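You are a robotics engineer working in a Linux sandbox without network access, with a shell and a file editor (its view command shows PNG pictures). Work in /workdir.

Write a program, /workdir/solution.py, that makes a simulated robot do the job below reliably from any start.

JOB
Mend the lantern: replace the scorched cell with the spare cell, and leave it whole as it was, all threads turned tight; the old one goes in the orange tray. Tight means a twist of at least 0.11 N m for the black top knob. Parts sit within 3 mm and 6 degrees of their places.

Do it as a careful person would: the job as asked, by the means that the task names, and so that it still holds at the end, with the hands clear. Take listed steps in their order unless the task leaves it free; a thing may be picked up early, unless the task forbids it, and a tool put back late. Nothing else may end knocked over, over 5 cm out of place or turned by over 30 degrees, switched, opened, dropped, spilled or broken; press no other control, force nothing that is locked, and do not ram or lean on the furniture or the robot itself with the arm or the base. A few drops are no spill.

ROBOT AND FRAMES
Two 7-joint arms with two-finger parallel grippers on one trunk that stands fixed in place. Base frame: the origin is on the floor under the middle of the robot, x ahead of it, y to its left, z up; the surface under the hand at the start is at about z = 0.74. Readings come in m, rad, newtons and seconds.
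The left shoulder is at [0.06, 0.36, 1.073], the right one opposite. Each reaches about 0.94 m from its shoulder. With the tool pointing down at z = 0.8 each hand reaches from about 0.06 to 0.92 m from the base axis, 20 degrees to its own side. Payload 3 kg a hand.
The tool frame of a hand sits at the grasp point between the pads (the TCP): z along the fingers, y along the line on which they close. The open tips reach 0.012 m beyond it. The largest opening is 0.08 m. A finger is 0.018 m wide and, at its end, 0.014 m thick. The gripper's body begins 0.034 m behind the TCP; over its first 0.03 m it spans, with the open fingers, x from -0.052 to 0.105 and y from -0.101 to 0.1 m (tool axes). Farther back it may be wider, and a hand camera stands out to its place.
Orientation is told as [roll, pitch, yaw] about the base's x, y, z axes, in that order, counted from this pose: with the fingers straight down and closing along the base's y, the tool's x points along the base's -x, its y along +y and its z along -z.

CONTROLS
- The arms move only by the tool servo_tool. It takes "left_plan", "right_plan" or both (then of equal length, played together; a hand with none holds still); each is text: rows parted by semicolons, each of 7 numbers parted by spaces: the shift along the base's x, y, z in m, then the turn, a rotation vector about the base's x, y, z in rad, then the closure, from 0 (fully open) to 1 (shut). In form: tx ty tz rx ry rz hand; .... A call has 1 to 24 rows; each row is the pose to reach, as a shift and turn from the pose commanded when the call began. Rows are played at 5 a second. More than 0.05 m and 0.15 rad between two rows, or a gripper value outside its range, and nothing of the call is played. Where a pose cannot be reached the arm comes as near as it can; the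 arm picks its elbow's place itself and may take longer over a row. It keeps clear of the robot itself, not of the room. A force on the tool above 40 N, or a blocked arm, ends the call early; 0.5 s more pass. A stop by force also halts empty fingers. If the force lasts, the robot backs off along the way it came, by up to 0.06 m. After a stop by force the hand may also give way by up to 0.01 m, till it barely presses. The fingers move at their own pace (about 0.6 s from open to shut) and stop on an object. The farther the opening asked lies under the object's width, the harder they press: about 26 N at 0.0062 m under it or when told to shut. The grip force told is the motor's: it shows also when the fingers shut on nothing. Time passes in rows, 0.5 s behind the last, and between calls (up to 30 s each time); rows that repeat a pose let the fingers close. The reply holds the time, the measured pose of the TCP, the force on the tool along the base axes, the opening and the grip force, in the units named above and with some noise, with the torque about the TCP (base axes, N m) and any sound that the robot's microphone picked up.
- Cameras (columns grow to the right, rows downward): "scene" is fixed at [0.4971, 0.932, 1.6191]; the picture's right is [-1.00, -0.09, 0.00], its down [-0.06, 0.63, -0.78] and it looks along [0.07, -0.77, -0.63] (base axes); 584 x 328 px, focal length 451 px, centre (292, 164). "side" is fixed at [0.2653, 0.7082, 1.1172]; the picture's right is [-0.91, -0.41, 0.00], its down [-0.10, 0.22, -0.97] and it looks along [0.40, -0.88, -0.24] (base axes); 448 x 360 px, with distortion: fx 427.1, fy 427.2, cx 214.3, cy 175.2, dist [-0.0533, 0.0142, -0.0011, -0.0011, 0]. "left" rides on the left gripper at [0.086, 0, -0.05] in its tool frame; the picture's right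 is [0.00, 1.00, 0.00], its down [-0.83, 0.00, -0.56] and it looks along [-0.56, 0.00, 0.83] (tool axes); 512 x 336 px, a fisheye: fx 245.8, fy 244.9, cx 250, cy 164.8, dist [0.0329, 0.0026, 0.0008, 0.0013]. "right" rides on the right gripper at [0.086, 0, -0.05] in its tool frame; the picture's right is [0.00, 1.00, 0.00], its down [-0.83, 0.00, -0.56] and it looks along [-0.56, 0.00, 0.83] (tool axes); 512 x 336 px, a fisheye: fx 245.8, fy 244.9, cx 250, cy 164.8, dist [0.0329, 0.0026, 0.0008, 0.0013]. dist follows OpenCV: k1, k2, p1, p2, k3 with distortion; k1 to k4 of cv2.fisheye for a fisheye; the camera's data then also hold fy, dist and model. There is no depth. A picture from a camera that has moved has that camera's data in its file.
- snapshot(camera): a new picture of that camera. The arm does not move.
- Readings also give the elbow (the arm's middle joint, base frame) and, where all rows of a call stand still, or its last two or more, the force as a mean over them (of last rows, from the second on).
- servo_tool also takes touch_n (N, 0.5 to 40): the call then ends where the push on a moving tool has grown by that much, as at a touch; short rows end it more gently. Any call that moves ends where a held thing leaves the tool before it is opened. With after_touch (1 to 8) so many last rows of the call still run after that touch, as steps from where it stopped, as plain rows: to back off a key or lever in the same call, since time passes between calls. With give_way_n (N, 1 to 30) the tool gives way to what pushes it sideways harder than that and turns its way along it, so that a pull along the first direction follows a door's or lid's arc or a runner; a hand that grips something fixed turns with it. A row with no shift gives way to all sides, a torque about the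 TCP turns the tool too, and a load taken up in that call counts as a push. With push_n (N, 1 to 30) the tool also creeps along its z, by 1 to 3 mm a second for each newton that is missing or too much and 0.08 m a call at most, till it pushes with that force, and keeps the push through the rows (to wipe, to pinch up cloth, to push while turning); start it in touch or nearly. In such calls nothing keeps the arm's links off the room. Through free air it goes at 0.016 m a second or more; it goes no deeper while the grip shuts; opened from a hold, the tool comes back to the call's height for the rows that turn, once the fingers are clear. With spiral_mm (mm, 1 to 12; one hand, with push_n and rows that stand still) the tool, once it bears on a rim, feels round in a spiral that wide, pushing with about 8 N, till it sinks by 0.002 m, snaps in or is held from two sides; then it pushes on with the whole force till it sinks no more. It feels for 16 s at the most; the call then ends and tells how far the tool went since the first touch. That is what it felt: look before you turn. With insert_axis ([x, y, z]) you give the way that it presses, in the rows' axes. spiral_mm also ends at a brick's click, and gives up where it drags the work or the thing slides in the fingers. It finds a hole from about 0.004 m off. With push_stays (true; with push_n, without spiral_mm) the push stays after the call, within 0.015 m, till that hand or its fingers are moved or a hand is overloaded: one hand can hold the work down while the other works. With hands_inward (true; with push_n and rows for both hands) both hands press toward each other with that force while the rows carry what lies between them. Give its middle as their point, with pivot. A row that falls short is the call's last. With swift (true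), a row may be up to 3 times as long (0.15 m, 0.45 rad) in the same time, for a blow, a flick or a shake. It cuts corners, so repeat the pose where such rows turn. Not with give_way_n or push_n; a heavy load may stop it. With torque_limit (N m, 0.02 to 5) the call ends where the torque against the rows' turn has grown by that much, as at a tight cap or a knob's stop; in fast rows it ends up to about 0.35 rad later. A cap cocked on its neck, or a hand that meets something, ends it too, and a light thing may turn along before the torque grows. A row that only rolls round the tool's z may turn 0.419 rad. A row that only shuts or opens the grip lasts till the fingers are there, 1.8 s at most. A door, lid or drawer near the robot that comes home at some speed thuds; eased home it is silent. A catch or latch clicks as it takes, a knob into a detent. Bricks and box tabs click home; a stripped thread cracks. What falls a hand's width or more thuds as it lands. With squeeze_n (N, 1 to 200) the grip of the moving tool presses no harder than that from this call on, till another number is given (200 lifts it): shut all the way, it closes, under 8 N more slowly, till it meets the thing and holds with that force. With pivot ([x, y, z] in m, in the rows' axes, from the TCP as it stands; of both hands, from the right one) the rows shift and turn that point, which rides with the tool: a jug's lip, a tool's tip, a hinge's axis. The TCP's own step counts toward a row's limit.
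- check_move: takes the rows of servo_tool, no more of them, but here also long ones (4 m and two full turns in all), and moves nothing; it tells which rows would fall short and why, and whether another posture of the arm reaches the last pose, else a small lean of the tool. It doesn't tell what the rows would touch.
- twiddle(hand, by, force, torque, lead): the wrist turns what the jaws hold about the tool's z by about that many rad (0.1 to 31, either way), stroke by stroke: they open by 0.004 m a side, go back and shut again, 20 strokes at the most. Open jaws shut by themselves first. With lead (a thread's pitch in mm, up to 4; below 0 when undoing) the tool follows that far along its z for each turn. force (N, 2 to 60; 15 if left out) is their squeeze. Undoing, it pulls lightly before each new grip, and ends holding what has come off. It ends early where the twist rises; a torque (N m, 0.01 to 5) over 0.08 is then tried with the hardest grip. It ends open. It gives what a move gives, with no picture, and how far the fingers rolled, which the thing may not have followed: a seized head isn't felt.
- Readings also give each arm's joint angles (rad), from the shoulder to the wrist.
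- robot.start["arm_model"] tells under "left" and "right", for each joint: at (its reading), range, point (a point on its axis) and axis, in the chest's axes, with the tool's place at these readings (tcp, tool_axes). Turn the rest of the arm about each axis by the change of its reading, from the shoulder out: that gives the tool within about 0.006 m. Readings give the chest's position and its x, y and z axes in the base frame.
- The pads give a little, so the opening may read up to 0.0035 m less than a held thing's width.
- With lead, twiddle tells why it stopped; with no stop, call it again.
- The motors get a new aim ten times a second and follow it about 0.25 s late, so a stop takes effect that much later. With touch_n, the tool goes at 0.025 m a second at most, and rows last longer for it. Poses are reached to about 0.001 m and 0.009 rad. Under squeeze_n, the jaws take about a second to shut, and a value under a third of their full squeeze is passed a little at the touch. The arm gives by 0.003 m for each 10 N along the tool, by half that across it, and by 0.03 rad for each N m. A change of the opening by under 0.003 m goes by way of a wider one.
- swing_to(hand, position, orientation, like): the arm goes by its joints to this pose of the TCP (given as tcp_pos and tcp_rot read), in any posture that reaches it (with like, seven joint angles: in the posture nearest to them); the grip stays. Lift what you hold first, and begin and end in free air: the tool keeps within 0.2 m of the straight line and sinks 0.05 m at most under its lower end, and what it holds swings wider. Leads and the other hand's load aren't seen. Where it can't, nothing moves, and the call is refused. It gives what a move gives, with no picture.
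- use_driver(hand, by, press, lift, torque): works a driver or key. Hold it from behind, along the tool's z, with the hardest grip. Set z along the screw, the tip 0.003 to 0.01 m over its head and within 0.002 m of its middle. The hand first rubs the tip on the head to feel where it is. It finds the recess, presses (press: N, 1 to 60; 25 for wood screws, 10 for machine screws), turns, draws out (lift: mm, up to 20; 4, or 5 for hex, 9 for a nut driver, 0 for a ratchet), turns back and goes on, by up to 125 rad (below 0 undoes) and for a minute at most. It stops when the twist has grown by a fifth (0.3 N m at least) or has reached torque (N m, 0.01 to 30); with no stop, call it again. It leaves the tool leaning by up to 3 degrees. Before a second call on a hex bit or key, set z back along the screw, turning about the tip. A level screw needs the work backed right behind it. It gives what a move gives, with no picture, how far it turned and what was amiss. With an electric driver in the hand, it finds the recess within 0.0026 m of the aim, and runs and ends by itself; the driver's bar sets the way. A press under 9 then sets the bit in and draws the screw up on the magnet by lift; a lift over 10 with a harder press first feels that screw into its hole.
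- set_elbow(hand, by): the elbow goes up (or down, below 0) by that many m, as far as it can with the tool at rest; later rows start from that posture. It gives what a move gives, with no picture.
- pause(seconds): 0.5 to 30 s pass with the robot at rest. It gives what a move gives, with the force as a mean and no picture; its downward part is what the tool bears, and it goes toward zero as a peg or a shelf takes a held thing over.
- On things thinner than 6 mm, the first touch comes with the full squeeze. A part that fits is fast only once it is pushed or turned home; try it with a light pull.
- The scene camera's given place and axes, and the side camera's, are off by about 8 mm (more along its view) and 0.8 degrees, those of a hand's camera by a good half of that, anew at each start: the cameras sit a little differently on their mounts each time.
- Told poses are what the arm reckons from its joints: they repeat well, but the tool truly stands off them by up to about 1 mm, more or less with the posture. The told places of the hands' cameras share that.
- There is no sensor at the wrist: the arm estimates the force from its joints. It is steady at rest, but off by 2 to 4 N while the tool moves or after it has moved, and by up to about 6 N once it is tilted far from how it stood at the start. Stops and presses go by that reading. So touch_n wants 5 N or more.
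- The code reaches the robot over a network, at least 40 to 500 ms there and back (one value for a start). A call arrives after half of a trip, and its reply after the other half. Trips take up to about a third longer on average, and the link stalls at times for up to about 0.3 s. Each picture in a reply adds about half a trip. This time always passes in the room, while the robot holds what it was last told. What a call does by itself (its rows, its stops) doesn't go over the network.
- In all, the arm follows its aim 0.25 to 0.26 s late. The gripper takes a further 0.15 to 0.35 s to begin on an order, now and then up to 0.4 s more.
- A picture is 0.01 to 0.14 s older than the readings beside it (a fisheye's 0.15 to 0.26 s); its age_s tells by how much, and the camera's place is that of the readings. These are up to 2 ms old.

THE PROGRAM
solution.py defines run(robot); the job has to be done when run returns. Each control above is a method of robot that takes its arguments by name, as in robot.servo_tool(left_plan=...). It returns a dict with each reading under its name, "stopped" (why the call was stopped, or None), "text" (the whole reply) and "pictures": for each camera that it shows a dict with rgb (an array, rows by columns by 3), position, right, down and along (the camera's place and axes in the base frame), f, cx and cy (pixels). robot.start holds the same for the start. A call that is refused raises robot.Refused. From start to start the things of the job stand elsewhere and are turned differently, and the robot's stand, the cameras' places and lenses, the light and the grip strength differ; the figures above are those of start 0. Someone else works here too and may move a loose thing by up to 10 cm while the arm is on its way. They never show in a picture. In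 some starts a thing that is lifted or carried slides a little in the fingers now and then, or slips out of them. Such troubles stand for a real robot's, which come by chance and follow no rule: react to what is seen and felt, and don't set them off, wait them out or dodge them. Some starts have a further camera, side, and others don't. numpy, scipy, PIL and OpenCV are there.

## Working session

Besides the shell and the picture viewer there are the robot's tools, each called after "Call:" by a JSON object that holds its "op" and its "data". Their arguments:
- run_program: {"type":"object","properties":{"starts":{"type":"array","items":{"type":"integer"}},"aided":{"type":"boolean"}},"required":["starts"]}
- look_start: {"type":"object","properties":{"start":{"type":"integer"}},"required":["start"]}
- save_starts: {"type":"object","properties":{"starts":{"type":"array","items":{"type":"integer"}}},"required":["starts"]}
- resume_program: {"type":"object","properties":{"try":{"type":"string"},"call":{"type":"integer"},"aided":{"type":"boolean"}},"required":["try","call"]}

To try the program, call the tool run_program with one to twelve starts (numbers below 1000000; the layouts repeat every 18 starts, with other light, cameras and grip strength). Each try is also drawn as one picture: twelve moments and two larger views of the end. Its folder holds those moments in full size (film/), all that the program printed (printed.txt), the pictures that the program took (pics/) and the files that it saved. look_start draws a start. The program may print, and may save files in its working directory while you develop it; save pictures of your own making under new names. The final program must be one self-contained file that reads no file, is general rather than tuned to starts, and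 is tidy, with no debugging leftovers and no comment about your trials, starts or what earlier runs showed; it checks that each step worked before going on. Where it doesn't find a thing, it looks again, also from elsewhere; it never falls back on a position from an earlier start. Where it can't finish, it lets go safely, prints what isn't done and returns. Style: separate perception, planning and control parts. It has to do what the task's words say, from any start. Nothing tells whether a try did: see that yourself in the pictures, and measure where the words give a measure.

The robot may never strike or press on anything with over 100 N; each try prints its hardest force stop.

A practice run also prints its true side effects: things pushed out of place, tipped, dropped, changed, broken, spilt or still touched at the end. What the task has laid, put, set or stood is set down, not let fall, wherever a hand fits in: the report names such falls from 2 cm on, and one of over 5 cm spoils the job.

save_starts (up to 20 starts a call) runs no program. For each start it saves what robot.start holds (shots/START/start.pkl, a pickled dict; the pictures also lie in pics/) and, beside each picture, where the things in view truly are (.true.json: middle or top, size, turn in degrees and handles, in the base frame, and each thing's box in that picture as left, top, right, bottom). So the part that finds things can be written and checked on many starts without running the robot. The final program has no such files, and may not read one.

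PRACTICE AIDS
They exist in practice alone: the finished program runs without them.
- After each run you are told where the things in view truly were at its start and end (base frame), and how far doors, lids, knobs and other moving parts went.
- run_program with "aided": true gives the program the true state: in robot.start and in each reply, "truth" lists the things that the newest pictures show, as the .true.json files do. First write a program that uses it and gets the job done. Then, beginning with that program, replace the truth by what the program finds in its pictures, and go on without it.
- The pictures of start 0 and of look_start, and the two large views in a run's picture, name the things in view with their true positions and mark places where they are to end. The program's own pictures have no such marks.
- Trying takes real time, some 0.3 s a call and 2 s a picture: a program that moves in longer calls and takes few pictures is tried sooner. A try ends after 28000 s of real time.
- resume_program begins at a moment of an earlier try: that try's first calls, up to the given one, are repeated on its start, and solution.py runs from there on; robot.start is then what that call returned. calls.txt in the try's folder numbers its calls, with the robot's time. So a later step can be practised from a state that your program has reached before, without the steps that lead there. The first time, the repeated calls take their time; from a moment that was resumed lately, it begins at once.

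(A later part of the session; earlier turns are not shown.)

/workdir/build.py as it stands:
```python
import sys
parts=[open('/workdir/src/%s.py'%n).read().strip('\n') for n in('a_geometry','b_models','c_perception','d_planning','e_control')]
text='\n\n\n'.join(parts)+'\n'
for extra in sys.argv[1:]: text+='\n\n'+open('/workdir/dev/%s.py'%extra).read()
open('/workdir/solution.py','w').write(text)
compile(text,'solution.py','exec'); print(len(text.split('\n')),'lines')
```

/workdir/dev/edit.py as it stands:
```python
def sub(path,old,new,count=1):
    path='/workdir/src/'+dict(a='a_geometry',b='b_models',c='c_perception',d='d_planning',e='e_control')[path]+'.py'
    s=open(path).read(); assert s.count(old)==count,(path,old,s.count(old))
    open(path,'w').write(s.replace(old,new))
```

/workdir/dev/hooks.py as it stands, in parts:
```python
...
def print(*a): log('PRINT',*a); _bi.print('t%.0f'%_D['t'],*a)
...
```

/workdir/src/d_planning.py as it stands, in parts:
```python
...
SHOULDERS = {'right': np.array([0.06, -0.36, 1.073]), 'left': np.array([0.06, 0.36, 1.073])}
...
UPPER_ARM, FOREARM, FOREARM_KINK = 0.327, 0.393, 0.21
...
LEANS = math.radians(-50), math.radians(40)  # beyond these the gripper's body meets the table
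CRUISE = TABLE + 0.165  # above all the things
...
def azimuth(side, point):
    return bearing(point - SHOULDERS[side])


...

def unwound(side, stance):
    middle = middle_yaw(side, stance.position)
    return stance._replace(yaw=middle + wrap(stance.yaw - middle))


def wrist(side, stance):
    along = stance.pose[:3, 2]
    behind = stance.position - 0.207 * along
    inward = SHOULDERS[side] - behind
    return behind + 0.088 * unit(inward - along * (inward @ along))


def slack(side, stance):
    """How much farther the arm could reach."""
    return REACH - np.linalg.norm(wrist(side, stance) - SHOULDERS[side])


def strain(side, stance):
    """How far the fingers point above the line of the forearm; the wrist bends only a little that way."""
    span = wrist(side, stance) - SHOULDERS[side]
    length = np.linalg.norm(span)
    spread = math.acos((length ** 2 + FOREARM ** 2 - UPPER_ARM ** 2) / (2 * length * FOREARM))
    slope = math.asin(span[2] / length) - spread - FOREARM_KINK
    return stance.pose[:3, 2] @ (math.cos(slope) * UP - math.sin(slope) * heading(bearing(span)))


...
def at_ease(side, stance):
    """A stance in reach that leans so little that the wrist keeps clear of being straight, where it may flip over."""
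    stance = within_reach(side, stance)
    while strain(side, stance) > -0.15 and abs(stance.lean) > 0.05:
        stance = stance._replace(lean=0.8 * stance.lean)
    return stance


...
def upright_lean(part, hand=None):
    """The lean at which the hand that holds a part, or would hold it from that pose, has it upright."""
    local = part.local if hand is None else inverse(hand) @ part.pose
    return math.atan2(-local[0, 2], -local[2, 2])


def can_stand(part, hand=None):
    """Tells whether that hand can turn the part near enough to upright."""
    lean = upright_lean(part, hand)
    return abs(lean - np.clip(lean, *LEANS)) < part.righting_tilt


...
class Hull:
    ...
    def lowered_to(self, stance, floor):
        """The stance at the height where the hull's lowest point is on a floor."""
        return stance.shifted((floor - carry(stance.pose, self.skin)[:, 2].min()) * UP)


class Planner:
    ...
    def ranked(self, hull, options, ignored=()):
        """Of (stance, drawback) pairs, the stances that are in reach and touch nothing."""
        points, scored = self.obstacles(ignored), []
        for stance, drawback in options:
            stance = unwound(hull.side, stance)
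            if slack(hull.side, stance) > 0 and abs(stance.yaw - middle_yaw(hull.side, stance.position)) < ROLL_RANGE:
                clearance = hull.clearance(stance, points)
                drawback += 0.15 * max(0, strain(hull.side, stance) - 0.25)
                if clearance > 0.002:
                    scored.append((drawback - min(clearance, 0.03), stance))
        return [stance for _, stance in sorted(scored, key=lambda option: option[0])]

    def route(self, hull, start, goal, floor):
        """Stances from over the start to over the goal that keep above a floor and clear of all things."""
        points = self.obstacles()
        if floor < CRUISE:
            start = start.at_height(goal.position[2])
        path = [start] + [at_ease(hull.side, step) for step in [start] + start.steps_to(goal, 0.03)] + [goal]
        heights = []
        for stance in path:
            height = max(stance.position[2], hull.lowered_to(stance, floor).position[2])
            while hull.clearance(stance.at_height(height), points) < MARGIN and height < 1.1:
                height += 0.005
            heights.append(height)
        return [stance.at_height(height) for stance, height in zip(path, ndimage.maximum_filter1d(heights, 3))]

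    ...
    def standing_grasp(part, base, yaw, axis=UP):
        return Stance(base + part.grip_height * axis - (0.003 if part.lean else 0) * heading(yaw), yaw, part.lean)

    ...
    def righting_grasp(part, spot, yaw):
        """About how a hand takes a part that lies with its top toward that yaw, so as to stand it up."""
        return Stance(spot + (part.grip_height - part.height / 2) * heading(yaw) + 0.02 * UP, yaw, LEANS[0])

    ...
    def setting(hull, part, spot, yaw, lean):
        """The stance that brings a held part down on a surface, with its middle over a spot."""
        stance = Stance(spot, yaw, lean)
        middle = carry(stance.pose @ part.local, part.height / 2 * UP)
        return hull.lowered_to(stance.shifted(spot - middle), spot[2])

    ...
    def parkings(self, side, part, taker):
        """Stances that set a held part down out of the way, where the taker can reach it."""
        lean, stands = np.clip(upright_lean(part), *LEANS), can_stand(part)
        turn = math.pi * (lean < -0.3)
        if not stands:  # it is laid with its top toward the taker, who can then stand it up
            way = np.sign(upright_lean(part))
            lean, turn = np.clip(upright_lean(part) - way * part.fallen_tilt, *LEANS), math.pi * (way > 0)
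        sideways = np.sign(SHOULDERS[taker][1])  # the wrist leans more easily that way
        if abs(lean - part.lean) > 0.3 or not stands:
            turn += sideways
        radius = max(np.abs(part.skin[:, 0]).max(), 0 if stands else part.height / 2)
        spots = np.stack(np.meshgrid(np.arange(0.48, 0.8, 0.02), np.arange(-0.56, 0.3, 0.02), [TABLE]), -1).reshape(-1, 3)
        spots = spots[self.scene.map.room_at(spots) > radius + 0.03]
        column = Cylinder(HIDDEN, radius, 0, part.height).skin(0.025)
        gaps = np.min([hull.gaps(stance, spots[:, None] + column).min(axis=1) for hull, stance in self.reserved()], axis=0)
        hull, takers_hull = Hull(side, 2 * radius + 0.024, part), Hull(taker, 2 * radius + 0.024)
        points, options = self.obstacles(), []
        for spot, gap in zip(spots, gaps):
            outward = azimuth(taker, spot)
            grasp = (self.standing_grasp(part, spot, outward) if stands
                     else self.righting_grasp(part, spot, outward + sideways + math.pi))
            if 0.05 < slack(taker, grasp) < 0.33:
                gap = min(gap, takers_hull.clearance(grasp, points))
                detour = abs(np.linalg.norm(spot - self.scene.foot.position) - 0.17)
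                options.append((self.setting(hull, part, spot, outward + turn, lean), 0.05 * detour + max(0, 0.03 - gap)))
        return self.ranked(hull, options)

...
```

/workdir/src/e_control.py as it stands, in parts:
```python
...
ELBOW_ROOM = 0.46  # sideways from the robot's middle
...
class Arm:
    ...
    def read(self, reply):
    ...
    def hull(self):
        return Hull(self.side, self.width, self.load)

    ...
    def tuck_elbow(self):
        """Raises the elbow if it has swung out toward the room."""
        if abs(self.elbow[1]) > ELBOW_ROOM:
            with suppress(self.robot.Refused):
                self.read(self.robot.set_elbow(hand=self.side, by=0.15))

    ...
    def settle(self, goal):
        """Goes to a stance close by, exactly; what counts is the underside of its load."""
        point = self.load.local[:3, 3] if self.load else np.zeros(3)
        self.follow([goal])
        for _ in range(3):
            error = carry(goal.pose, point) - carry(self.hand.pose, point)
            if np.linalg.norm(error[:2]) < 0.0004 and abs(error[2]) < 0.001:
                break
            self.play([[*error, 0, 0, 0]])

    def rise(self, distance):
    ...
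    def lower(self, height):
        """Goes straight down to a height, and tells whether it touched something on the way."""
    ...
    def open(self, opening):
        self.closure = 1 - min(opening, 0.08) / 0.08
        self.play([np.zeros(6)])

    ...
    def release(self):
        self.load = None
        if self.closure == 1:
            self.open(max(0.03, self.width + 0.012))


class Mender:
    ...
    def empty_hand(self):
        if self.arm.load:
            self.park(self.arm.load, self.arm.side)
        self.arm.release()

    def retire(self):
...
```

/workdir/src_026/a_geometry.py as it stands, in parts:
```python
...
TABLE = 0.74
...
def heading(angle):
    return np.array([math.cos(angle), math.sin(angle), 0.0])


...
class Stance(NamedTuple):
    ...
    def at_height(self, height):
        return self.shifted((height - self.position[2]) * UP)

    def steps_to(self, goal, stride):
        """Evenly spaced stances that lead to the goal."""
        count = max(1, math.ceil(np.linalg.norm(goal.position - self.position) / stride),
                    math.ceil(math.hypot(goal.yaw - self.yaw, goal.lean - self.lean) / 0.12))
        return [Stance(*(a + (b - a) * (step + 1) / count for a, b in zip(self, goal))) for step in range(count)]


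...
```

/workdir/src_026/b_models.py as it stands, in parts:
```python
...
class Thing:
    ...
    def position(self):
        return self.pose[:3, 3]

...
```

Call:
{"op": "run_program", "data": {"starts": [13,31,49], "aided": true}}

```text
start 13: the program ran to its end; ended at 621 s after 286 calls; force stops 0; side effects: none; picture: runs/031_start13/film.png
truly, at the start (base frame, m): green lantern foot middle [0.736, -0.012, 0.806], turned -56.0 degrees; spare cell middle [0.759, -0.19, 0.772], turned 156.0 degrees; lantern hood middle [0.751, -0.033, 0.809], turned -56.0 degrees; black top knob middle [0.751, -0.033, 0.874], turned -56.0 degrees; scrap top [0.83, 0.174, 0.744], turned -90.0 degrees; spare cell stand middle [0.73, -0.276, 0.752], turned -90.0 degrees; lantern leaflet middle [0.982, -0.129, 0.873], turned -82.0 degrees
truly, at the end (base frame, m): green lantern foot middle [0.736, -0.012, 0.806], turned -56.0 degrees; spare cell middle [0.759, -0.19, 0.772], turned 156.0 degrees; lantern hood middle [0.751, -0.033, 0.809], turned -56.0 degrees; black top knob middle [0.751, -0.033, 0.874], turned -56.0 degrees; scrap top [0.83, 0.174, 0.744], turned -90.0 degrees; spare cell stand middle [0.73, -0.276, 0.752], turned -90.0 degrees

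start 31: the program ran to its end; ended at 661 s after 330 calls; force stops 0; side effects: none; picture: runs/031_start31/film.png
truly, at the start (base frame, m): green lantern foot middle [0.736, -0.012, 0.806], turned -56.0 degrees; spare cell middle [0.759, -0.19, 0.772], turned 156.0 degrees; lantern hood middle [0.751, -0.033, 0.809], turned -56.0 degrees; black top knob middle [0.751, -0.033, 0.874], turned -56.0 degrees; scrap top [0.83, 0.174, 0.744], turned -90.0 degrees; spare cell stand middle [0.73, -0.276, 0.752], turned -90.0 degrees; orange tray middle [0.83, 0.174, 0.754], turned -90.0 degrees
truly, at the end (base frame, m): green lantern foot middle [0.736, -0.012, 0.806], turned -56.0 degrees; spare cell middle [0.759, -0.19, 0.772], turned 156.0 degrees; lantern hood middle [0.751, -0.033, 0.809], turned -56.0 degrees; black top knob middle [0.751, -0.033, 0.874], turned -56.0 degrees; scrap top [0.83, 0.174, 0.744], turned -90.0 degrees; spare cell stand middle [0.73, -0.276, 0.752], turned -90.0 degrees; orange tray middle [0.83, 0.174, 0.754], turned -90.0 degrees; lantern leaflet middle [0.982, -0.129, 0.873], turned -82.0 degrees

start 49: the program ran to its end; ended at 579 s after 281 calls; force stops 0; side effects: none; picture: runs/031_start49/film.png
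truly, at the start (base frame, m): green lantern foot middle [0.736, -0.012, 0.806], turned -56.0 degrees; spare cell middle [0.759, -0.19, 0.772], turned 156.0 degrees; lantern hood middle [0.751, -0.033, 0.809], turned -56.0 degrees; black top knob middle [0.751, -0.033, 0.874], turned -56.0 degrees; scrap top [0.83, 0.174, 0.744], turned -90.0 degrees; spare cell stand middle [0.73, -0.276, 0.752], turned -90.0 degrees; orange tray middle [0.83, 0.174, 0.754], turned -90.0 degrees
truly, at the end (base frame, m): green lantern foot middle [0.736, -0.012, 0.806], turned -56.0 degrees; spare cell middle [0.759, -0.19, 0.772], turned 156.0 degrees; lantern hood middle [0.751, -0.033, 0.809], turned -56.0 degrees; black top knob middle [0.751, -0.033, 0.874], turned -56.0 degrees; scrap top [0.83, 0.174, 0.744], turned -90.0 degrees; spare cell stand middle [0.73, -0.276, 0.752], turned -90.0 degrees; orange tray middle [0.83, 0.174, 0.754], turned -90.0 degrees
```

```bash
cd /workdir; cat runs/031_start13/log.txt; cat runs/031_start*/log.txt | grep -c "NOWAY\|MISHAP"
```

```text
d0.54 phi -58 l-50 strain0.15 | over q1+0.0 q3-0.1 q5-1.38 q6+0.78 ey-0.36 | there q1+0.1 q3-0.1 q5-1.60 q6+0.73 ey-0.35 | out q1+0.0 q3-0.2 q5-1.59 q6+0.69 ey-0.37
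d0.53 phi -13 l35 strain0.49 | over q1+0.2 q3-0.0 q5-0.23 q6+0.25 ey-0.34 | there q1-0.6 q3+0.7 q5-2.24 q6+0.42 ey-0.45 | out q1-1.0 q3+1.1 q5-2.16 q6+0.49 ey-0.49
d0.59 phi   3 l35 strain0.42 | over q1-0.3 q3+0.1 q5-0.43 q6+0.07 ey-0.43 | there q1+0.0 q3-0.2 q5-0.39 q6-0.46 ey-0.38 | out q1+0.0 q3-0.3 q5-0.38 q6-0.46 ey-0.37
d0.51 phi   6 l35 strain0.54 | over q1-0.3 q3+0.1 q5-0.61 q6-0.04 ey-0.40 | there q1-0.2 q3+0.2 q5-0.03 q6-0.57 ey-0.39 | out q1-0.3 q3+0.2 q5-0.09 q6-0.56 ey-0.39
d0.58 phi  36 l35 strain0.21 NOWAY q1-0.3 q3+0.2 q5-0.09 q6-0.56 ey-0.39
d0.51 phi   1 l35 strain0.55 NOWAY q1-0.3 q3+0.2 q5-0.09 q6-0.56 ey-0.39
d0.51 phi -54 l-50 strain0.27 NOWAY q1-0.3 q3+0.2 q5-0.09 q6-0.56 ey-0.39
d0.60 phi   6 l35 strain0.38 | over q1-0.8 q3+0.6 q5-0.41 q6+0.36 ey-0.44 | there q1-0.1 q3-0.1 q5-0.46 q6-0.41 ey-0.40 | out q1-0.1 q3-0.2 q5-0.44 q6-0.43 ey-0.39
d0.56 phi -22 l35 strain0.38 | over q1+0.1 q3-0.0 q5-0.70 q6+0.12 ey-0.34 | there q1+1.1 q3-1.0 q5-0.85 q6-0.46 ey-0.15 | out q1+1.2 q3-1.1 q5-0.78 q6-0.42 ey-0.16
d0.46 phi  29 l35 strain0.49 | over q1-0.7 q3+0.5 q5+0.24 q6-0.08 ey-0.44 | there q1-0.9 q3+0.6 q5-0.40 q6-0.49 ey-0.52 | out q1-1.2 q3+0.7 q5-0.61 q6-0.45 ey-0.52
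d0.50 phi  -1 l35 strain0.58 | over q1-1.7 q3+1.9 q5+0.33 q6+0.23 ey-0.30 | there q1-1.6 q3+2.0 q5+2.33 q6+0.58 ey-0.08 | out q1-1.4 q3+1.9 q5+2.29 q6+0.53 ey-0.10
d0.48 phi  -8 l35 strain0.59 | over q1-1.7 q3+2.1 q5+1.66 q6+0.51 ey-0.12 | there q1-1.6 q3+2.1 q5+2.37 q6+0.48 ey-0.09 | out q1-1.5 q3+1.9 q5+2.34 q6+0.41 ey-0.11
d0.51 phi  46 l35 strain0.20 | over q1-2.1 q3+2.3 q5+1.43 q6+0.62 ey-0.20 | there q1-2.3 q3+2.4 q5+1.80 q6+0.75 ey-0.24 | out q1-2.3 q3+2.3 q5+1.67 q6+0.71 ey-0.27
d0.51 phi -48 l35 strain0.17 | over q1-1.7 q3+2.1 q5+1.29 q6+0.51 ey-0.09 | there q1-1.6 q3+2.2 q5+1.47 q6+0.20 ey-0.06 | out q1-1.4 q3+2.0 q5+1.31 q6+0.28 ey-0.06
d0.58 phi -45 l-50 strain0.35 | over q1-1.6 q3+1.9 q5-0.01 q6-0.01 ey-0.11 | there q1-1.8 q3+2.2 q5-0.02 q6-0.18 ey-0.08 | out q1-1.9 q3+2.1 q5-0.10 q6-0.17 ey-0.10
d0.50 phi -58 l-50 strain0.19 | over q1-1.5 q3+2.1 q5+0.36 q6+0.03 ey-0.05 | there q1-1.6 q3+2.2 q5+0.29 q6-0.00 ey-0.05 | out q1-1.6 q3+2.1 q5+0.30 q6-0.02 ey-0.07
d0.46 phi  -4 l35 strain0.63 | over q1-2.1 q3+2.4 q5+1.60 q6+0.24 ey-0.21 | there q1-1.9 q3+2.2 q5+2.51 q6+0.38 ey-0.16 | out q1-1.7 q3+2.0 q5+2.52 q6+0.30 ey-0.19
d0.51 phi -57 l-50 strain0.21 | over q1-1.5 q3+1.7 q5-0.14 q6+0.17 ey-0.11 | there q1-1.8 q3+2.1 q5-0.17 q6-0.01 ey-0.08 | out q1-1.9 q3+2.1 q5-0.23 q6-0.04 ey-0.10
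d0.58 phi  -8 l35 strain0.42 | over q1-2.3 q3+2.4 q5+1.26 q6+0.34 ey-0.21 | there q1-2.2 q3+2.4 q5+2.21 q6+0.24 ey-0.18 | out q1-2.1 q3+2.3 q5+2.22 q6+0.20 ey-0.19
d0.58 phi   1 l35 strain0.43 | over q1-2.1 q3+2.1 q5+0.84 q6+0.45 ey-0.25 | there q1-2.3 q3+2.3 q5+2.20 q6+0.35 ey-0.19 | out q1-2.2 q3+2.3 q5+2.19 q6+0.28 ey-0.21
d0.48 phi  14 l35 strain0.57 | over q1-2.4 q3+2.4 q5+1.57 q6+0.35 ey-0.25 | there q1-2.3 q3+2.3 q5+2.31 q6+0.50 ey-0.24 | out q1-2.2 q3+2.1 q5+2.27 q6+0.39 ey-0.28
d0.60 phi -10 l35 strain0.38 | over q1-2.3 q3+2.4 q5+0.46 q6+0.37 ey-0.27 | there q1-2.7 q3+2.8 q5-0.08 q6-0.39 ey-0.28 | out q1-2.5 q3+2.5 q5-0.31 q6-0.40 ey-0.26
d0.60 phi -59 l-50 strain0.09 | over q1-2.0 q3+2.0 q5-0.61 q6+0.35 ey-0.19 | there q1-2.2 q3+2.2 q5-0.45 q6+0.16 ey-0.15 | out q1-2.2 q3+2.1 q5-0.49 q6+0.15 ey-0.17
d0.55 phi  43 l35 strain0.18 | over q1-2.5 q3+2.2 q5+0.87 q6+0.60 ey-0.32 | there q1-2.5 q3+2.2 q5+1.88 q6+0.89 ey-0.27 | out q1-2.4 q3+2.1 q5+1.76 q6+0.88 ey-0.28
d0.55 phi -11 l35 strain0.46 | over q1-1.6 q3+1.8 q5+1.26 q6+0.71 ey-0.12 | there q1-1.7 q3+2.1 q5+2.20 q6+0.47 ey-0.08 | out q1-1.6 q3+2.0 q5+2.18 q6+0.43 ey-0.09
d0.48 phi  -8 l35 strain0.60 | over q1-1.9 q3+2.1 q5+1.68 q6+0.54 ey-0.14 | there q1-1.8 q3+2.0 q5+2.37 q6+0.50 ey-0.11 | out q1-1.7 q3+1.9 q5+2.31 q6+0.45 ey-0.12
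d0.55 phi -11 l35 strain0.46 | over q1-1.6 q3+1.9 q5+1.04 q6+0.54 ey-0.16 | there q1-1.8 q3+2.2 q5+2.23 q6+0.30 ey-0.11 | out q1-1.7 q3+2.1 q5+2.22 q6+0.26 ey-0.13
d0.60 phi -64 l-50 strain-0.02 | over q1-1.7 q3+1.9 q5-0.12 q6+0.40 ey-0.11 | there q1-1.9 q3+2.2 q5-0.07 q6+0.23 ey-0.09 | out q1-2.0 q3+2.1 q5-0.12 q6+0.26 ey-0.11
d0.59 phi  14 l35 strain0.38 | over q1-2.5 q3+2.3 q5+1.43 q6+0.55 ey-0.24 | there q1-2.4 q3+2.2 q5+2.09 q6+0.56 ey-0.23 | out q1-2.3 q3+2.2 q5+2.06 q6+0.52 ey-0.24
d0.56 phi  -5 l35 strain0.47 | over q1-2.1 q3+2.3 q5+1.45 q6+0.44 ey-0.16 | there q1-2.0 q3+2.3 q5+2.26 q6+0.34 ey-0.15 | out q1-1.9 q3+2.2 q5+2.26 q6+0.27 ey-0.17
d0.57 phi  20 l35 strain0.38 | over q1-2.0 q3+2.2 q5+0.91 q6+0.51 ey-0.24 | there q1-2.2 q3+2.4 q5+2.07 q6+0.48 ey-0.20 | out q1-2.2 q3+2.3 q5+2.01 q6+0.46 ey-0.23
d0.47 phi -31 l-50 strain0.71 | over q1-1.1 q3+2.1 q5+2.37 q6+0.47 ey-0.05 | there q1-1.1 q3+2.2 q5+2.41 q6+0.45 ey-0.05 | out q1-1.2 q3+2.0 q5+2.35 q6+0.53 ey-0.05
d0.56 phi -64 l-50 strain0.02 | over q1-1.6 q3+2.0 q5+1.09 q6+0.46 ey-0.04 | there q1-1.7 q3+2.1 q5+0.97 q6+0.37 ey-0.05 | out q1-1.7 q3+2.0 q5+0.95 q6+0.34 ey-0.06
d0.59 phi -50 l-50 strain0.25 | over q1-1.5 q3+1.9 q5+0.94 q6+0.24 ey-0.06 | there q1-1.7 q3+2.2 q5+1.09 q6+0.06 ey-0.05 | out q1-1.8 q3+2.2 q5+1.03 q6+0.06 ey-0.07
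d0.59 phi -62 l-50 strain0.02 | over q1-1.7 q3+1.8 q5+0.80 q6+0.50 ey-0.06 | there q1-1.8 q3+2.1 q5+0.92 q6+0.36 ey-0.07 | out q1-1.9 q3+2.0 q5+0.91 q6+0.34 ey-0.08
d0.54 phi  -7 l35 strain0.50 | over q1-1.9 q3+2.0 q5+1.68 q6+0.75 ey-0.11 | there q1-1.8 q3+2.0 q5+2.25 q6+0.62 ey-0.09 | out q1-1.7 q3+1.9 q5+2.20 q6+0.59 ey-0.08
d0.48 phi  43 l35 strain0.29 | over q1-2.0 q3+2.0 q5+1.65 q6+0.83 ey-0.15 | there q1-2.1 q3+2.0 q5+1.98 q6+0.96 ey-0.19 | out q1-2.0 q3+1.9 q5+1.84 q6+0.94 ey-0.21
d0.47 phi -36 l35 strain0.39 | over q1-1.5 q3+2.0 q5+1.58 q6+0.58 ey-0.07 | there q1-1.4 q3+2.1 q5+1.98 q6+0.34 ey-0.05 | out q1-1.3 q3+2.0 q5+1.84 q6+0.27 ey-0.07
d0.58 phi -70 l-50 strain-0.11 | over q1-1.9 q3+1.9 q5+0.00 q6+0.48 ey-0.12 | there q1-2.1 q3+2.2 q5+0.08 q6+0.34 ey-0.12 | out q1-2.1 q3+2.1 q5+0.07 q6+0.30 ey-0.14
d0.55 phi -59 l-50 strain0.12 | over q1-1.7 q3+2.1 q5+0.02 q6+0.09 ey-0.07 | there q1-1.7 q3+2.1 q5-0.03 q6+0.08 ey-0.07 | out q1-1.8 q3+2.1 q5-0.08 q6+0.07 ey-0.09
d0.52 phi -78 l-50 strain-0.21 | over q1-1.7 q3+1.8 q5-0.07 q6+0.60 ey-0.12 | there q1-2.0 q3+2.2 q5+0.01 q6+0.42 ey-0.11 | out q1-2.0 q3+2.1 q5+0.00 q6+0.38 ey-0.12
d0.50 phi -48 l35 strain0.20 | over q1-1.4 q3+1.7 q5+1.05 q6+0.69 ey-0.10 | there q1-1.5 q3+2.2 q5+1.53 q6+0.20 ey-0.06 | out q1-1.3 q3+2.0 q5+1.36 q6+0.27 ey-0.06
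d0.54 phi  -3 l35 strain0.49 | over q1-2.0 q3+1.9 q5+1.04 q6+0.51 ey-0.23 | there q1-2.2 q3+2.2 q5+2.29 q6+0.39 ey-0.20 | out q1-2.1 q3+2.1 q5+2.27 q6+0.33 ey-0.21
d0.48 phi  13 l35 strain0.58 | over q1-1.6 q3+1.6 q5+0.80 q6+0.32 ey-0.30 MISHAP the right arm has fallen short q1-0.7 q3+0.5 q5+0.01 q6-0.57 ey-0.47
d0.53 phi -23 l35 strain0.43 NOWAY q1-0.7 q3+0.5 q5+0.01 q6-0.57 ey-0.47
18
```

```bash
cd /workdir; grep -B1 "NOWAY\|MISHAP" runs/031_start31/log.txt runs/031_start49/log.txt | cut -c14-200
```

```text
t31/log.txt-d0.59 phi  43 l35 strain0.13 | over q1-0.3 q3+0.3 q5+0.33 q6+0.47 ey-0.39 | there q1-0.6 q3+0.7 q5+1.19 q6+0.11 ey-0.46 | out q1-0.7 q3+0.6 q5+1.22 q6+0.22 ey-0.45
t31/log.txt:d0.48 phi  -1 l35 strain0.60 | over q1-0.4 q3+0.1 q5-0.01 q6+0.20 ey-0.38 MISHAP the right arm has fallen short q1-0.2 q3-0.1 q5+0.00 q6-0.58 ey-0.40
t31/log.txt:d0.46 phi  -7 l35 strain0.62 | over q1+0.0 q3+0.1 q5-0.14 q6+0.20 ey-0.35 MISHAP the right arm has fallen short q1-2.7 q3+2.9 q5+0.07 q6-0.57 ey-0.29

t31/log.txt-d0.46 phi -45 l35 strain0.29 | over q1+1.6 q3-1.5 q5+1.02 q6+0.62 ey-0.13 | there q1+1.3 q3-0.9 q5+1.78 q6+0.09 ey-0.10 | out q1+1.5 q3-1.0 q5+1.41 q6+0.07 ey-0.10
t31/log.txt:d0.47 phi  11 l35 strain0.60 | over q1+1.6 q3-1.6 q5+0.79 q6+0.30 ey-0.31 MISHAP the right arm has fallen short q1+2.4 q3-2.6 q5+0.00 q6-0.58 ey-0.47

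t31/log.txt-d0.59 phi  13 l35 strain0.39 | over q1+2.5 q3-2.7 q5-0.76 q6+0.15 ey-0.48 | there q1+2.3 q3-2.6 q5-2.39 q6+0.04 ey-0.52 | out q1+2.0 q3-2.4 q5-2.23 q6+0.07 ey-0.55
t31/log.txt:d0.56 phi -63 l-50 strain0.04 MISHAP stopped in row 1 (right hand): the arm was blocked (forearm on something outside); the commanded pose is now the measured one q1+1.9 q3-2.

t31/log.txt-d0.51 phi -61 l-50 strain0.12 | over q1+2.8 q3-2.5 q5-1.72 q6+1.07 ey-0.39 | there q1+2.6 q3-2.4 q5-1.85 q6+1.22 ey-0.43 | out q1+2.4 q3-2.2 q5-1.87 q6+1.23 ey-0.47
t31/log.txt:d0.51 phi   3 l35 strain0.56 | over q1+1.9 q3-2.1 q5-0.28 q6+0.23 ey-0.41 MISHAP stopped in row 9 (right hand): the arm was blocked (forearm on something outside); the command

t49/log.txt-d0.60 phi  11 l35 strain0.37 | over q1+0.3 q3-0.2 q5+0.31 q6+0.36 ey-0.32 | there q1-0.6 q3+0.8 q5+0.85 q6-0.47 ey-0.45 | out q1-0.7 q3+1.0 q5+0.84 q6-0.47 ey-0.47
t49/log.txt:d0.47 phi -10 l35 strain0.60 | over q1-0.1 q3+0.1 q5-0.21 q6+0.20 ey-0.36 | there q1-1.2 q3+1.1 q5-2.33 q6+0.59 ey-0.56 MISHAP stopped in row 7 (right hand): the arm was block
t49/log.txt-d0.49 phi -10 l35 strain0.58 | over q1-1.2 q3+1.4 q5-0.49 q6+0.24 ey-0.37 | there q1-1.0 q3+1.1 q5-2.31 q6+0.62 ey-0.54 | out q1-1.3 q3+1.3 q5-2.25 q6+0.69 ey-0.57
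t49/log.txt:d0.47 phi  -3 l35 strain0.62 | over q1+0.0 q3-0.2 q5-0.90 q6-0.11 ey-0.37 MISHAP stopped in row 1 (right hand): the arm was blocked (forearm on something outside); the command

t49/log.txt-d0.52 phi   8 l35 strain0.53 | over q1-0.4 q3+0.1 q5-0.42 q6-0.04 ey-0.44 | there q1-0.3 q3+0.0 q5-0.22 q6-0.57 ey-0.42 | out q1-0.3 q3+0.0 q5-0.28 q6-0.56 ey-0.42
t49/log.txt:d0.49 phi -11 l35 strain0.56 NOWAY q1-0.3 q3+0.0 q5-0.28 q6-0.56 ey-0.42
t49/log.txt:d0.57 phi   0 l35 strain0.45 NOWAY q1-0.3 q3+0.0 q5-0.28 q6-0.56 ey-0.42
t49/log.txt:d0.58 phi  -5 l35 strain0.42 NOWAY q1-0.3 q3+0.0 q5-0.28 q6-0.56 ey-0.42
t49/log.txt:d0.48 phi -12 l35 strain0.57 | over q1-1.5 q3+1.4 q5-0.42 q6+0.23 ey-0.39 | there q1-2.8 q3+2.9 q5+0.15 q6-0.58 ey-0.31 MISHAP the right arm has fallen short q1-2.4 q3+2.5 q5-
t49/log.txt:d0.55 phi   3 l35 strain0.49 NOWAY q1-2.4 q3+2.5 q5-0.03 q6-0.58 ey-0.28
t49/log.txt-d0.55 phi   9 l35 strain0.47 | over q1-2.1 q3+2.1 q5+0.81 q6+0.40 ey-0.27 | there q1-2.3 q3+2.4 q5+2.24 q6+0.40 ey-0.21 | out q1-2.2 q3+2.3 q5+2.22 q6+0.34 ey-0.24
t49/log.txt:d0.46 phi -11 l35 strain0.62 | over q1-1.6 q3+1.5 q5+0.79 q6+0.30 ey-0.27 MISHAP the right arm has fallen short q1-2.9 q3+2.7 q5+0.02 q6-0.58 ey-0.34
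```

```bash
cd /workdir/dev && cat > e31.py <<'E'
from edit import sub
sub('d','''def unwound(side, stance):''','''def easy_yaw(side, point, lean):
    """A yaw at which a hand over the point leans that far with ease; the wrist bends most freely sideways."""
    return azimuth(side, point) + (abs(lean) > 0.3) * (np.sign(SHOULDERS[side][1]) + math.pi * (lean < 0))


def unwound(side, stance):''')
sub('d','''        if floor < CRUISE:
            start = start.at_height(goal.position[2])
        path = [start] + [at_ease(hull.side, step) for step in [start] + start.steps_to(goal, 0.03)] + [goal]
''','''        first = start.at_height(goal.position[2]) if floor < CRUISE else start
        path = [start] + [at_ease(hull.side, step) for step in [first] + first.steps_to(goal, 0.03)] + [goal]
''')
sub('d','''drawback += 0.15 * max(0, strain(hull.side, stance) - 0.25)''','''drawback += 0.2 * max(0, strain(hull.side, stance)) ** 2''')
s=open('/workdir/src/d_planning.py').read()
a=s.index("        lean, stands = np.clip(upright_lean(part), *LEANS)"); b=s.index("        radius = max(np.abs(part.skin")
s=s[:a]+'''        stands, way = can_stand(part), np.sign(upright_lean(part))
        lean = np.clip(upright_lean(part) - (0 if stands else way * part.fallen_tilt), *LEANS)
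'''+s[b:]
a=s.index("            outward = azimuth(taker, spot)"); b=s.index("            if 0.05 < slack(taker, grasp)")
s=s[:a]+'''            if stands:
                grasp = self.standing_grasp(part, spot, easy_yaw(taker, spot, part.lean))
                yaw = easy_yaw(side, spot, lean)
            else:  # it is laid so that the taker can stand it up
                grasp = self.righting_grasp(part, spot, easy_yaw(taker, spot, LEANS[0]))
                yaw = grasp.yaw + math.pi * (way < 0)
'''+s[b:]
s=s.replace("self.setting(hull, part, spot, outward + turn, lean), 0.05 * detour","self.setting(hull, part, spot, yaw, lean), 0.05 * detour")
open('/workdir/src/d_planning.py','w').write(s)
sub('e','''        """Raises the elbow if it has swung out toward the room."""
        if abs(self.elbow[1]) > ELBOW_ROOM:
''','''        """Raises the elbow if it has swung out toward the room, or has stayed aside without need."""
        outward = heading(azimuth(self.side, wrist(self.side, self.stance)))
        aside = abs(np.cross(outward, self.elbow - SHOULDERS[self.side])[2])
        if abs(self.elbow[1]) > ELBOW_ROOM or (aside > 0.1 and strain(self.side, self.stance) < 0):
''')
sub('e','''            if self.arm.load:
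                self.arm.lower(TABLE)
            self.arm.release()
''','''            for _ in range(3):
                floor = self.arm.hull.lowered_to(self.arm.stance, TABLE).position[2]
                if self.arm.load and self.arm.stance.position[2] > floor + 0.002:
                    self.arm.lower(floor)
            self.arm.release()
''')
sub('d','''    spread = math.acos((length ** 2 + FOREARM ** 2 - UPPER_ARM ** 2) / (2 * length * FOREARM))''','''    spread = math.acos(min(1, (length ** 2 + FOREARM ** 2 - UPPER_ARM ** 2) / (2 * length * FOREARM)))''')
E
python e31.py; sed -n '/def parkings/,/return self.ranked/p' ../src/d_planning.py; (OMP_NUM_THREADS=1 python t9.py > /tmp/t9.txt 2>&1 &) ; OMP_NUM_THREADS=1 python t18.py; cut -c1-330 /tmp/t9.txt
```

```text
    def parkings(self, side, part, taker):
        """Stances that set a held part down out of the way, where the taker can reach it."""
        stands, way = can_stand(part), np.sign(upright_lean(part))
        lean = np.clip(upright_lean(part) - (0 if stands else way * part.fallen_tilt), *LEANS)
        radius = max(np.abs(part.skin[:, 0]).max(), 0 if stands else part.height / 2)
        spots = np.stack(np.meshgrid(np.arange(0.48, 0.8, 0.02), np.arange(-0.56, 0.3, 0.02), [TABLE]), -1).reshape(-1, 3)
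        spots = spots[self.scene.map.room_at(spots) > radius + 0.03]
        column = Cylinder(HIDDEN, radius, 0, part.height).skin(0.025)
        gaps = np.min([hull.gaps(stance, spots[:, None] + column).min(axis=1) for hull, stance in self.reserved()], axis=0)
        hull, takers_hull = Hull(side, 2 * radius + 0.024, part), Hull(taker, 2 * radius + 0.024)
        points, options = self.obstacles(), []
        for spot, gap in zip(spots, gaps):
            if stands:
                grasp = self.standing_grasp(part, spot, easy_yaw(taker, spot, part.lean))
                yaw = easy_yaw(side, spot, lean)
            else:  # it is laid so that the taker can stand it up
                grasp = self.righting_grasp(part, spot, easy_yaw(taker, spot, LEANS[0]))
                yaw = grasp.yaw + math.pi * (way < 0)
            if 0.05 < slack(taker, grasp) < 0.33:
                gap = min(gap, takers_hull.clearance(grasp, points))
                detour = abs(np.linalg.norm(spot - self.scene.foot.position) - 0.17)
                options.append((self.setting(hull, part, spot, yaw, lean), 0.05 * detour + max(0, 0.03 - gap)))
        return self.ranked(hull, options)
0 NOTAKER | r0 r-50 r35 | r35 r35 | r20 r35 r0 | r-50 r0 | NOTAKER | r35 r0
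9 r-25 r-50 r35 | r20 r-50 r35 | r0 r-50 r35 | r20 r-50 r0 | NOTAKER | r0 r-50 r0 | r-25 r-50 r0
1 r0 r-50 r35 | r35 r35 | r-25 r-50 r35 | NOTAKER | NOTAKER | r35 r0 | r-50 r0
10 NOTAKER | r20 r-50 r35 | NOTAKER | NOTAKER | r35 r0 | r0 r-50 r0 | r20 r-50 r0
11 r20 r35 r35 | r20 r35 r35 | r0 r35 r35 | r-25 r-50 r0 | r35 r0 | r-25 r-50 r0 | r0 r-50 r0
12 r0 r-50 r35 | r20 r-50 r35 | r20 r-50 r35 | NOTAKER | r0 r-50 r0 | r0 r-50 r0 | r35 r0
13 r0 r-50 r35 | r35 r35 | r20 r-50 r35 | NOTAKER | r20 r-50 r0 | r0 r-50 r0 | r0 r-50 r0
14 r-25 r-50 r35 | r35 r35 | r-25 r-50 r35 | r20 r-50 r0 | r0 r-50 r0 | r-50 r0 | r0 r-50 r0
2 NOTAKER | r0 r-50 r35 | NOTAKER | NOTAKER | r0 r-50 r0 | r35 r0 | r0 r-50 r0
3 r0 r-50 r35 | r0 r-50 r35 | r-25 r-50 r35 | NOTAKER | r0 r-50 r0 | r35 r0 | r0 r-50 r0
4 NOTAKER | r-25 r-50 r35 | r-50 r35 | NOTAKER | r0 r-50 r0 | r35 r0 | r20 r-50 r0
6 r0 r-50 r35 | r0 r-50 r35 | r0 r-50 r35 | r35 r0 | r0 r-50 r0 | r-50 r0 | r0 r-50 r0
7 r35 r-50 r35 | r0 r-50 r35 | r20 r-50 r35 | NOTAKER | r35 r0 | r-25 r-50 r0 | l0 r-50 r0
8 r35 r35 | r20 r-50 r35 | r0 r-50 r35 | NOTAKER | r0 r-50 r0 | r0 r-50 r0 | r0 r-50 r0
15 r20 r-50 r35 | r35 r-50 r35 | r0 r-50 r35 | NOTAKER | r0 r-50 r0 | r0 r-50 r0 | r0 r-50 r0
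16 NOTAKER | r0 r-50 r35 | r0 r-50 r35 | NOTAKER | r0 r-50 r0 | r0 r-50 r0 | r35 r0
17 r0 r-50 r35 | r0 r-50 r35 | NOTAKER | NOTAKER | r0 r-50 r0 | r-50 r0 | r35 r0
5 r-25 r-50 r35 | r-25 r-50 r35 | r0 r-50 r35 | l35 r0 | r0 r-50 r0 | r0 r-50 r0 | r0 r-50 r0
[(('deck', 1, 'NOTAKER'), 12), (('deck', 2, ''), 2), (('deck', 3, ''), 4), (('hood', 1, 'NOTAKER'), 3), (('hood', 2, ''), 16), (('hood', 3, ''), 35), (('spare', 1, 'NOTAKER'), 8), (('spare', 2, ''), 6), (('spare', 3, ''), 40)]
L0 right left foot [ 0.55 -0.11] knob 42 280 [ 0.58 -0.28] hood 42 284 [0.5  0.12] lamp 42 198 [ 0.74 -0.14] old by left S(0.534 -0.096 0.805 y-52 l35) lay 33 S(0.816 0.177 0.780 y-194 l-25) True spar 32 1 z0.85 lamp 28 2 z0.91 hood 42 2 z0.98 knob 37 1 z0.91 3.2s
L9 right right foot [ 0.81 -0.16] knob 34 416 [ 0.64 -0.2 ] hood 34 373 [ 0.6  -0.36] lamp 34 285 [ 0.68 -0.04] old by right S(0.788 -0.172 0.805 y31 l35) lay 11 S(0.814 0.071 0.773 y189 l-35) True spar 30 1 z0.84 lamp 34 2 z0.91 hood 42 2 z0.98 knob 39 1 z0.91 3.2s
L1 right right foot [ 0.8  -0.16] knob 34 370 [ 0.64 -0.1 ] hood 34 365 [ 0.74 -0.36] lamp 34 286 [ 0.7  -0.04] old by right S(0.783 -0.163 0.805 y15 l35) lay 21 S(0.808 0.039 0.780 y167 l-25) True spar 42 1 z0.84 lamp 29 2 z0.91 hood 39 2 z0.98 knob 38 1 z0.91 3.1s
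L10 right right foot [ 0.67 -0.23] knob 42 321 [ 0.5  -0.22] hood 42 306 [ 0.54 -0.4 ] lamp 42 219 [ 0.58 -0.08] old by right S(0.650 -0.223 0.805 y-11 l35) lay 24 S(0.813 -0.027 0.769 y183 l-40) True spar 18 1 z0.94 lamp 39 2 z0.91 hood 42 2 z0.98 knob 40 1 z0.91 3.3s
L11 right left foot [ 0.67 -0.03] knob 38 341 [ 0.5  -0.06] hood 38 317 [0.5  0.12] lamp 38 252 [ 0.58 -0.2 ] old by left S(0.647 -0.028 0.805 y-3 l35) lay 21 S(0.816 0.177 0.780 y-194 l-25) True spar 20 1 z0.89 lamp 42 2 z0.91 hood 42 2 z0.98 knob 40 1 z0.91 3.1s
L12 right right foot [ 0.65 -0.17] knob 42 333 [ 0.54 -0.3 ] hood 42 324 [ 0.5  -0.02] lamp 42 245 [0.68 0.02] old by right S(0.627 -0.175 0.805 y22 l35) lay 10 S(0.840 -0.093 0.780 y158 l-25) True spar 34 1 z0.89 lamp 29 2 z0.91 hood 42 2 z0.98 knob 42 1 z0.91 3.1s
L13 right left foot [ 0.75 -0.03] knob 34 411 [ 0.58 -0.04] hood 34 370 [0.52 0.12] lamp 34 315 [ 0.56 -0.18] old by left S(0.734 -0.045 0.805 y34 l35) lay 33 S(0.816 0.177 0.780 y-194 l-25) True spar 37 1 z0.85 lamp 41 2 z0.91 hood 42 2 z0.98 knob 38 1 z0.91 3.3s
L14 right right foot [ 0.68 -0.17] knob 42 281 [0.64 0.  ] hood 42 276 [0.48 0.  ] lamp 42 192 [ 0.64 -0.42] old by right S(0.672 -0.185 0.805 y63 l35) lay 11 S(0.814 0.071 0.773 y189 l-35) True spar 42 1 z0.84 lamp 38 2 z0.91 hood 42 2 z0.98 knob 34 1 z0.91 3.0s
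L2 right left foot [ 0.71 -0.14] knob 39 386 [ 0.54 -0.1 ] hood 39 370 [ 0.56 -0.3 ] lamp 39 271 [0.64 0.02] old by left S(0.689 -0.129 0.805 y-35 l35) lay 33 S(0.816 0.177 0.780 y-194 l-25) True spar 31 1 z0.94 lamp 38 2 z0.91 hood 42 2 z0.98 knob 39 1 z0.91 3.4s
L3 right left foot [ 0.7  -0.16] knob 39 377 [ 0.54 -0.2 ] hood 39 362 [ 0.68 -0.4 ] lamp 39 279 [0.68 0.02] old by left S(0.693 -0.142 0.805 y-56 l35) lay 11 S(0.863 0.025 0.769 y-182 l-40) True spar 24 1 z0.93 lamp 36 2 z0.91 hood 42 2 z0.98 knob 40 1 z0.91 3.3s
L4 right left foot [ 0.68 -0.16] knob 42 371 [ 0.58 -0.02] hood 42 343 [0.7  0.02] lamp 42 324 [ 0.52 -0.2 ] old by left S(0.664 -0.148 0.805 y-23 l35) lay 33 S(0.816 0.177 0.780 y-194 l-25) True REPARK S(0.802 -0.143 0.791 y31 l0) [ 0.64 -0.34] S(0.638 -0.337 0.791 y-58 l35) spar 42 1 z0.87 lamp 42 2 z0.91 hood 36 2 z0.98 knob 
L6 right left foot [ 0.67 -0.04] knob 38 299 [ 0.62 -0.2 ] hood 38 313 [ 0.78 -0.18] lamp 38 275 [0.52 0.04] old by left S(0.670 -0.020 0.805 y-79 l35) lay 27 S(0.816 0.128 0.780 y-197 l-25) True spar 42 1 z0.94 lamp 42 2 z0.91 hood 36 2 z0.98 knob 40 1 z0.91 3.1s
L7 right right foot [ 0.75 -0.12] knob 36 386 [0.66 0.02] hood 36 347 [ 0.52 -0.2 ] lamp 36 277 [ 0.54 -0.04] old by right S(0.735 -0.118 0.805 y-14 l35) lay 11 S(0.814 0.071 0.773 y189 l-35) True spar 32 1 z0.85 lamp 36 2 z0.91 hood 42 2 z0.98 knob 34 1 z0.91 3.0s
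L8 right right foot [ 0.77 -0.21] knob 37 413 [ 0.6 -0.2] hood 37 393 [ 0.78 -0.48] lamp 37 364 [ 0.66 -0.08] old by right S(0.751 -0.210 0.805 y14 l35) lay 20 S(0.815 0.028 0.776 y167 l-30) True spar 20 1 z0.84 lamp 33 2 z0.91 hood 36 2 z0.98 knob 39 1 z0.91 3.2s
L15 right right foot [ 0.62 -0.26] knob 42 285 [ 0.48 -0.16] hood 42 276 [ 0.58 -0.04] lamp 42 166 [ 0.74 -0.08] old by right S(0.600 -0.259 0.805 y4 l35) lay 25 S(0.813 -0.261 0.780 y-91 l-25) True spar 35 1 z0.84 lamp 28 2 z0.91 hood 42 2 z0.98 knob 37 1 z0.91 3.0s
L16 right right foot [ 0.67 -0.32] knob 42 288 [ 0.52 -0.4 ] hood 42 293 [ 0.66 -0.54] lamp 42 252 [ 0.54 -0.22] old by right S(0.655 -0.334 0.805 y29 l35) lay 24 S(0.813 -0.027 0.769 y183 l-40) True spar 39 1 z0.86 lamp 36 2 z0.91 hood 42 2 z0.98 knob 41 1 z0.91 3.0s
L17 right right foot [ 0.72 -0.2 ] knob 39 366 [ 0.58 -0.3 ] hood 39 327 [ 0.66 -0.46] lamp 39 261 [ 0.58 -0.1 ] old by right S(0.697 -0.205 0.805 y21 l35) lay 11 S(0.814 0.071 0.773 y189 l-35) True spar 17 1 z0.84 lamp 36 2 z0.91 hood 42 2 z0.98 knob 41 1 z0.91 3.1s
L5 right right foot [ 0.7  -0.11] knob 38 337 [ 0.56 -0.02] hood 38 323 [ 0.52 -0.24] lamp 38 239 [0.66 0.06] old by right S(0.691 -0.095 0.805 y-51 l35) lay 11 S(0.814 0.071 0.773 y189 l-35) True spar 35 1 z0.90 lamp 33 2 z0.91 hood 42 2 z0.98 knob 40 1 z0.91 3.2s
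```

```bash
cd /workdir && python build.py && awk 'length>120{print FILENAME":"FNR": "length}' src/*.py; python - <<'E'
import ast,re,collections
src=open('/workdir/solution.py').read(); t=ast.parse(src)
names=collections.Counter(re.findall(r'[A-Za-z_]\w*',src))
for n in ast.walk(t):
    if isinstance(n,(ast.FunctionDef,ast.ClassDef)) and names[n.name]<2: print('unused def',n.name)
    if isinstance(n,ast.Name) and isinstance(n.ctx,ast.Store) and names[n.id]<2: print('unused name',n.id)
    if isinstance(n,ast.alias) and names[(n.asname or n.name)]<2: print('unused import',n.name)
    if isinstance(n,ast.FunctionDef):
        loads={x.id for x in ast.walk(n) if isinstance(x,ast.Name) and isinstance(x.ctx,ast.Load)}
        for x in ast.walk(n):
            if isinstance(x,ast.Name) and isinstance(x.ctx,ast.Store) and x.id not in loads and x.id!='_': print('unused local',n.name,x.id)
        for a in n.args.args:
            if a.arg not in loads and a.arg!='self': print('unused arg',n.name,a.arg)
E
grep -n "truth\|open(\|pickle\|import" solution.py
```

```text
1954 lines
src/c_perception.py:296: 127
src/c_perception.py:517: 121
src/c_perception.py:521: 126
src/c_perception.py:524: 121
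src/d_planning.py:204: 121
src/d_planning.py:229: 124
src/d_planning.py:285: 122
src/d_planning.py:288: 123
src/e_control.py:84: 122
unused def run
unused arg outline eye
6:import itertools
7:import math
8:from contextlib import suppress
9:from functools import cached_property, partial
10:from typing import NamedTuple
12:import cv2
13:import numpy as np
14:from scipy import ndimage
15:from scipy.spatial.transform import Rotation
1510:    def open(self, opening):
1515:        self.open(0)
1530:            self.open(max(0.03, self.width + 0.012))
1623:                self.arm.open(opening)
```

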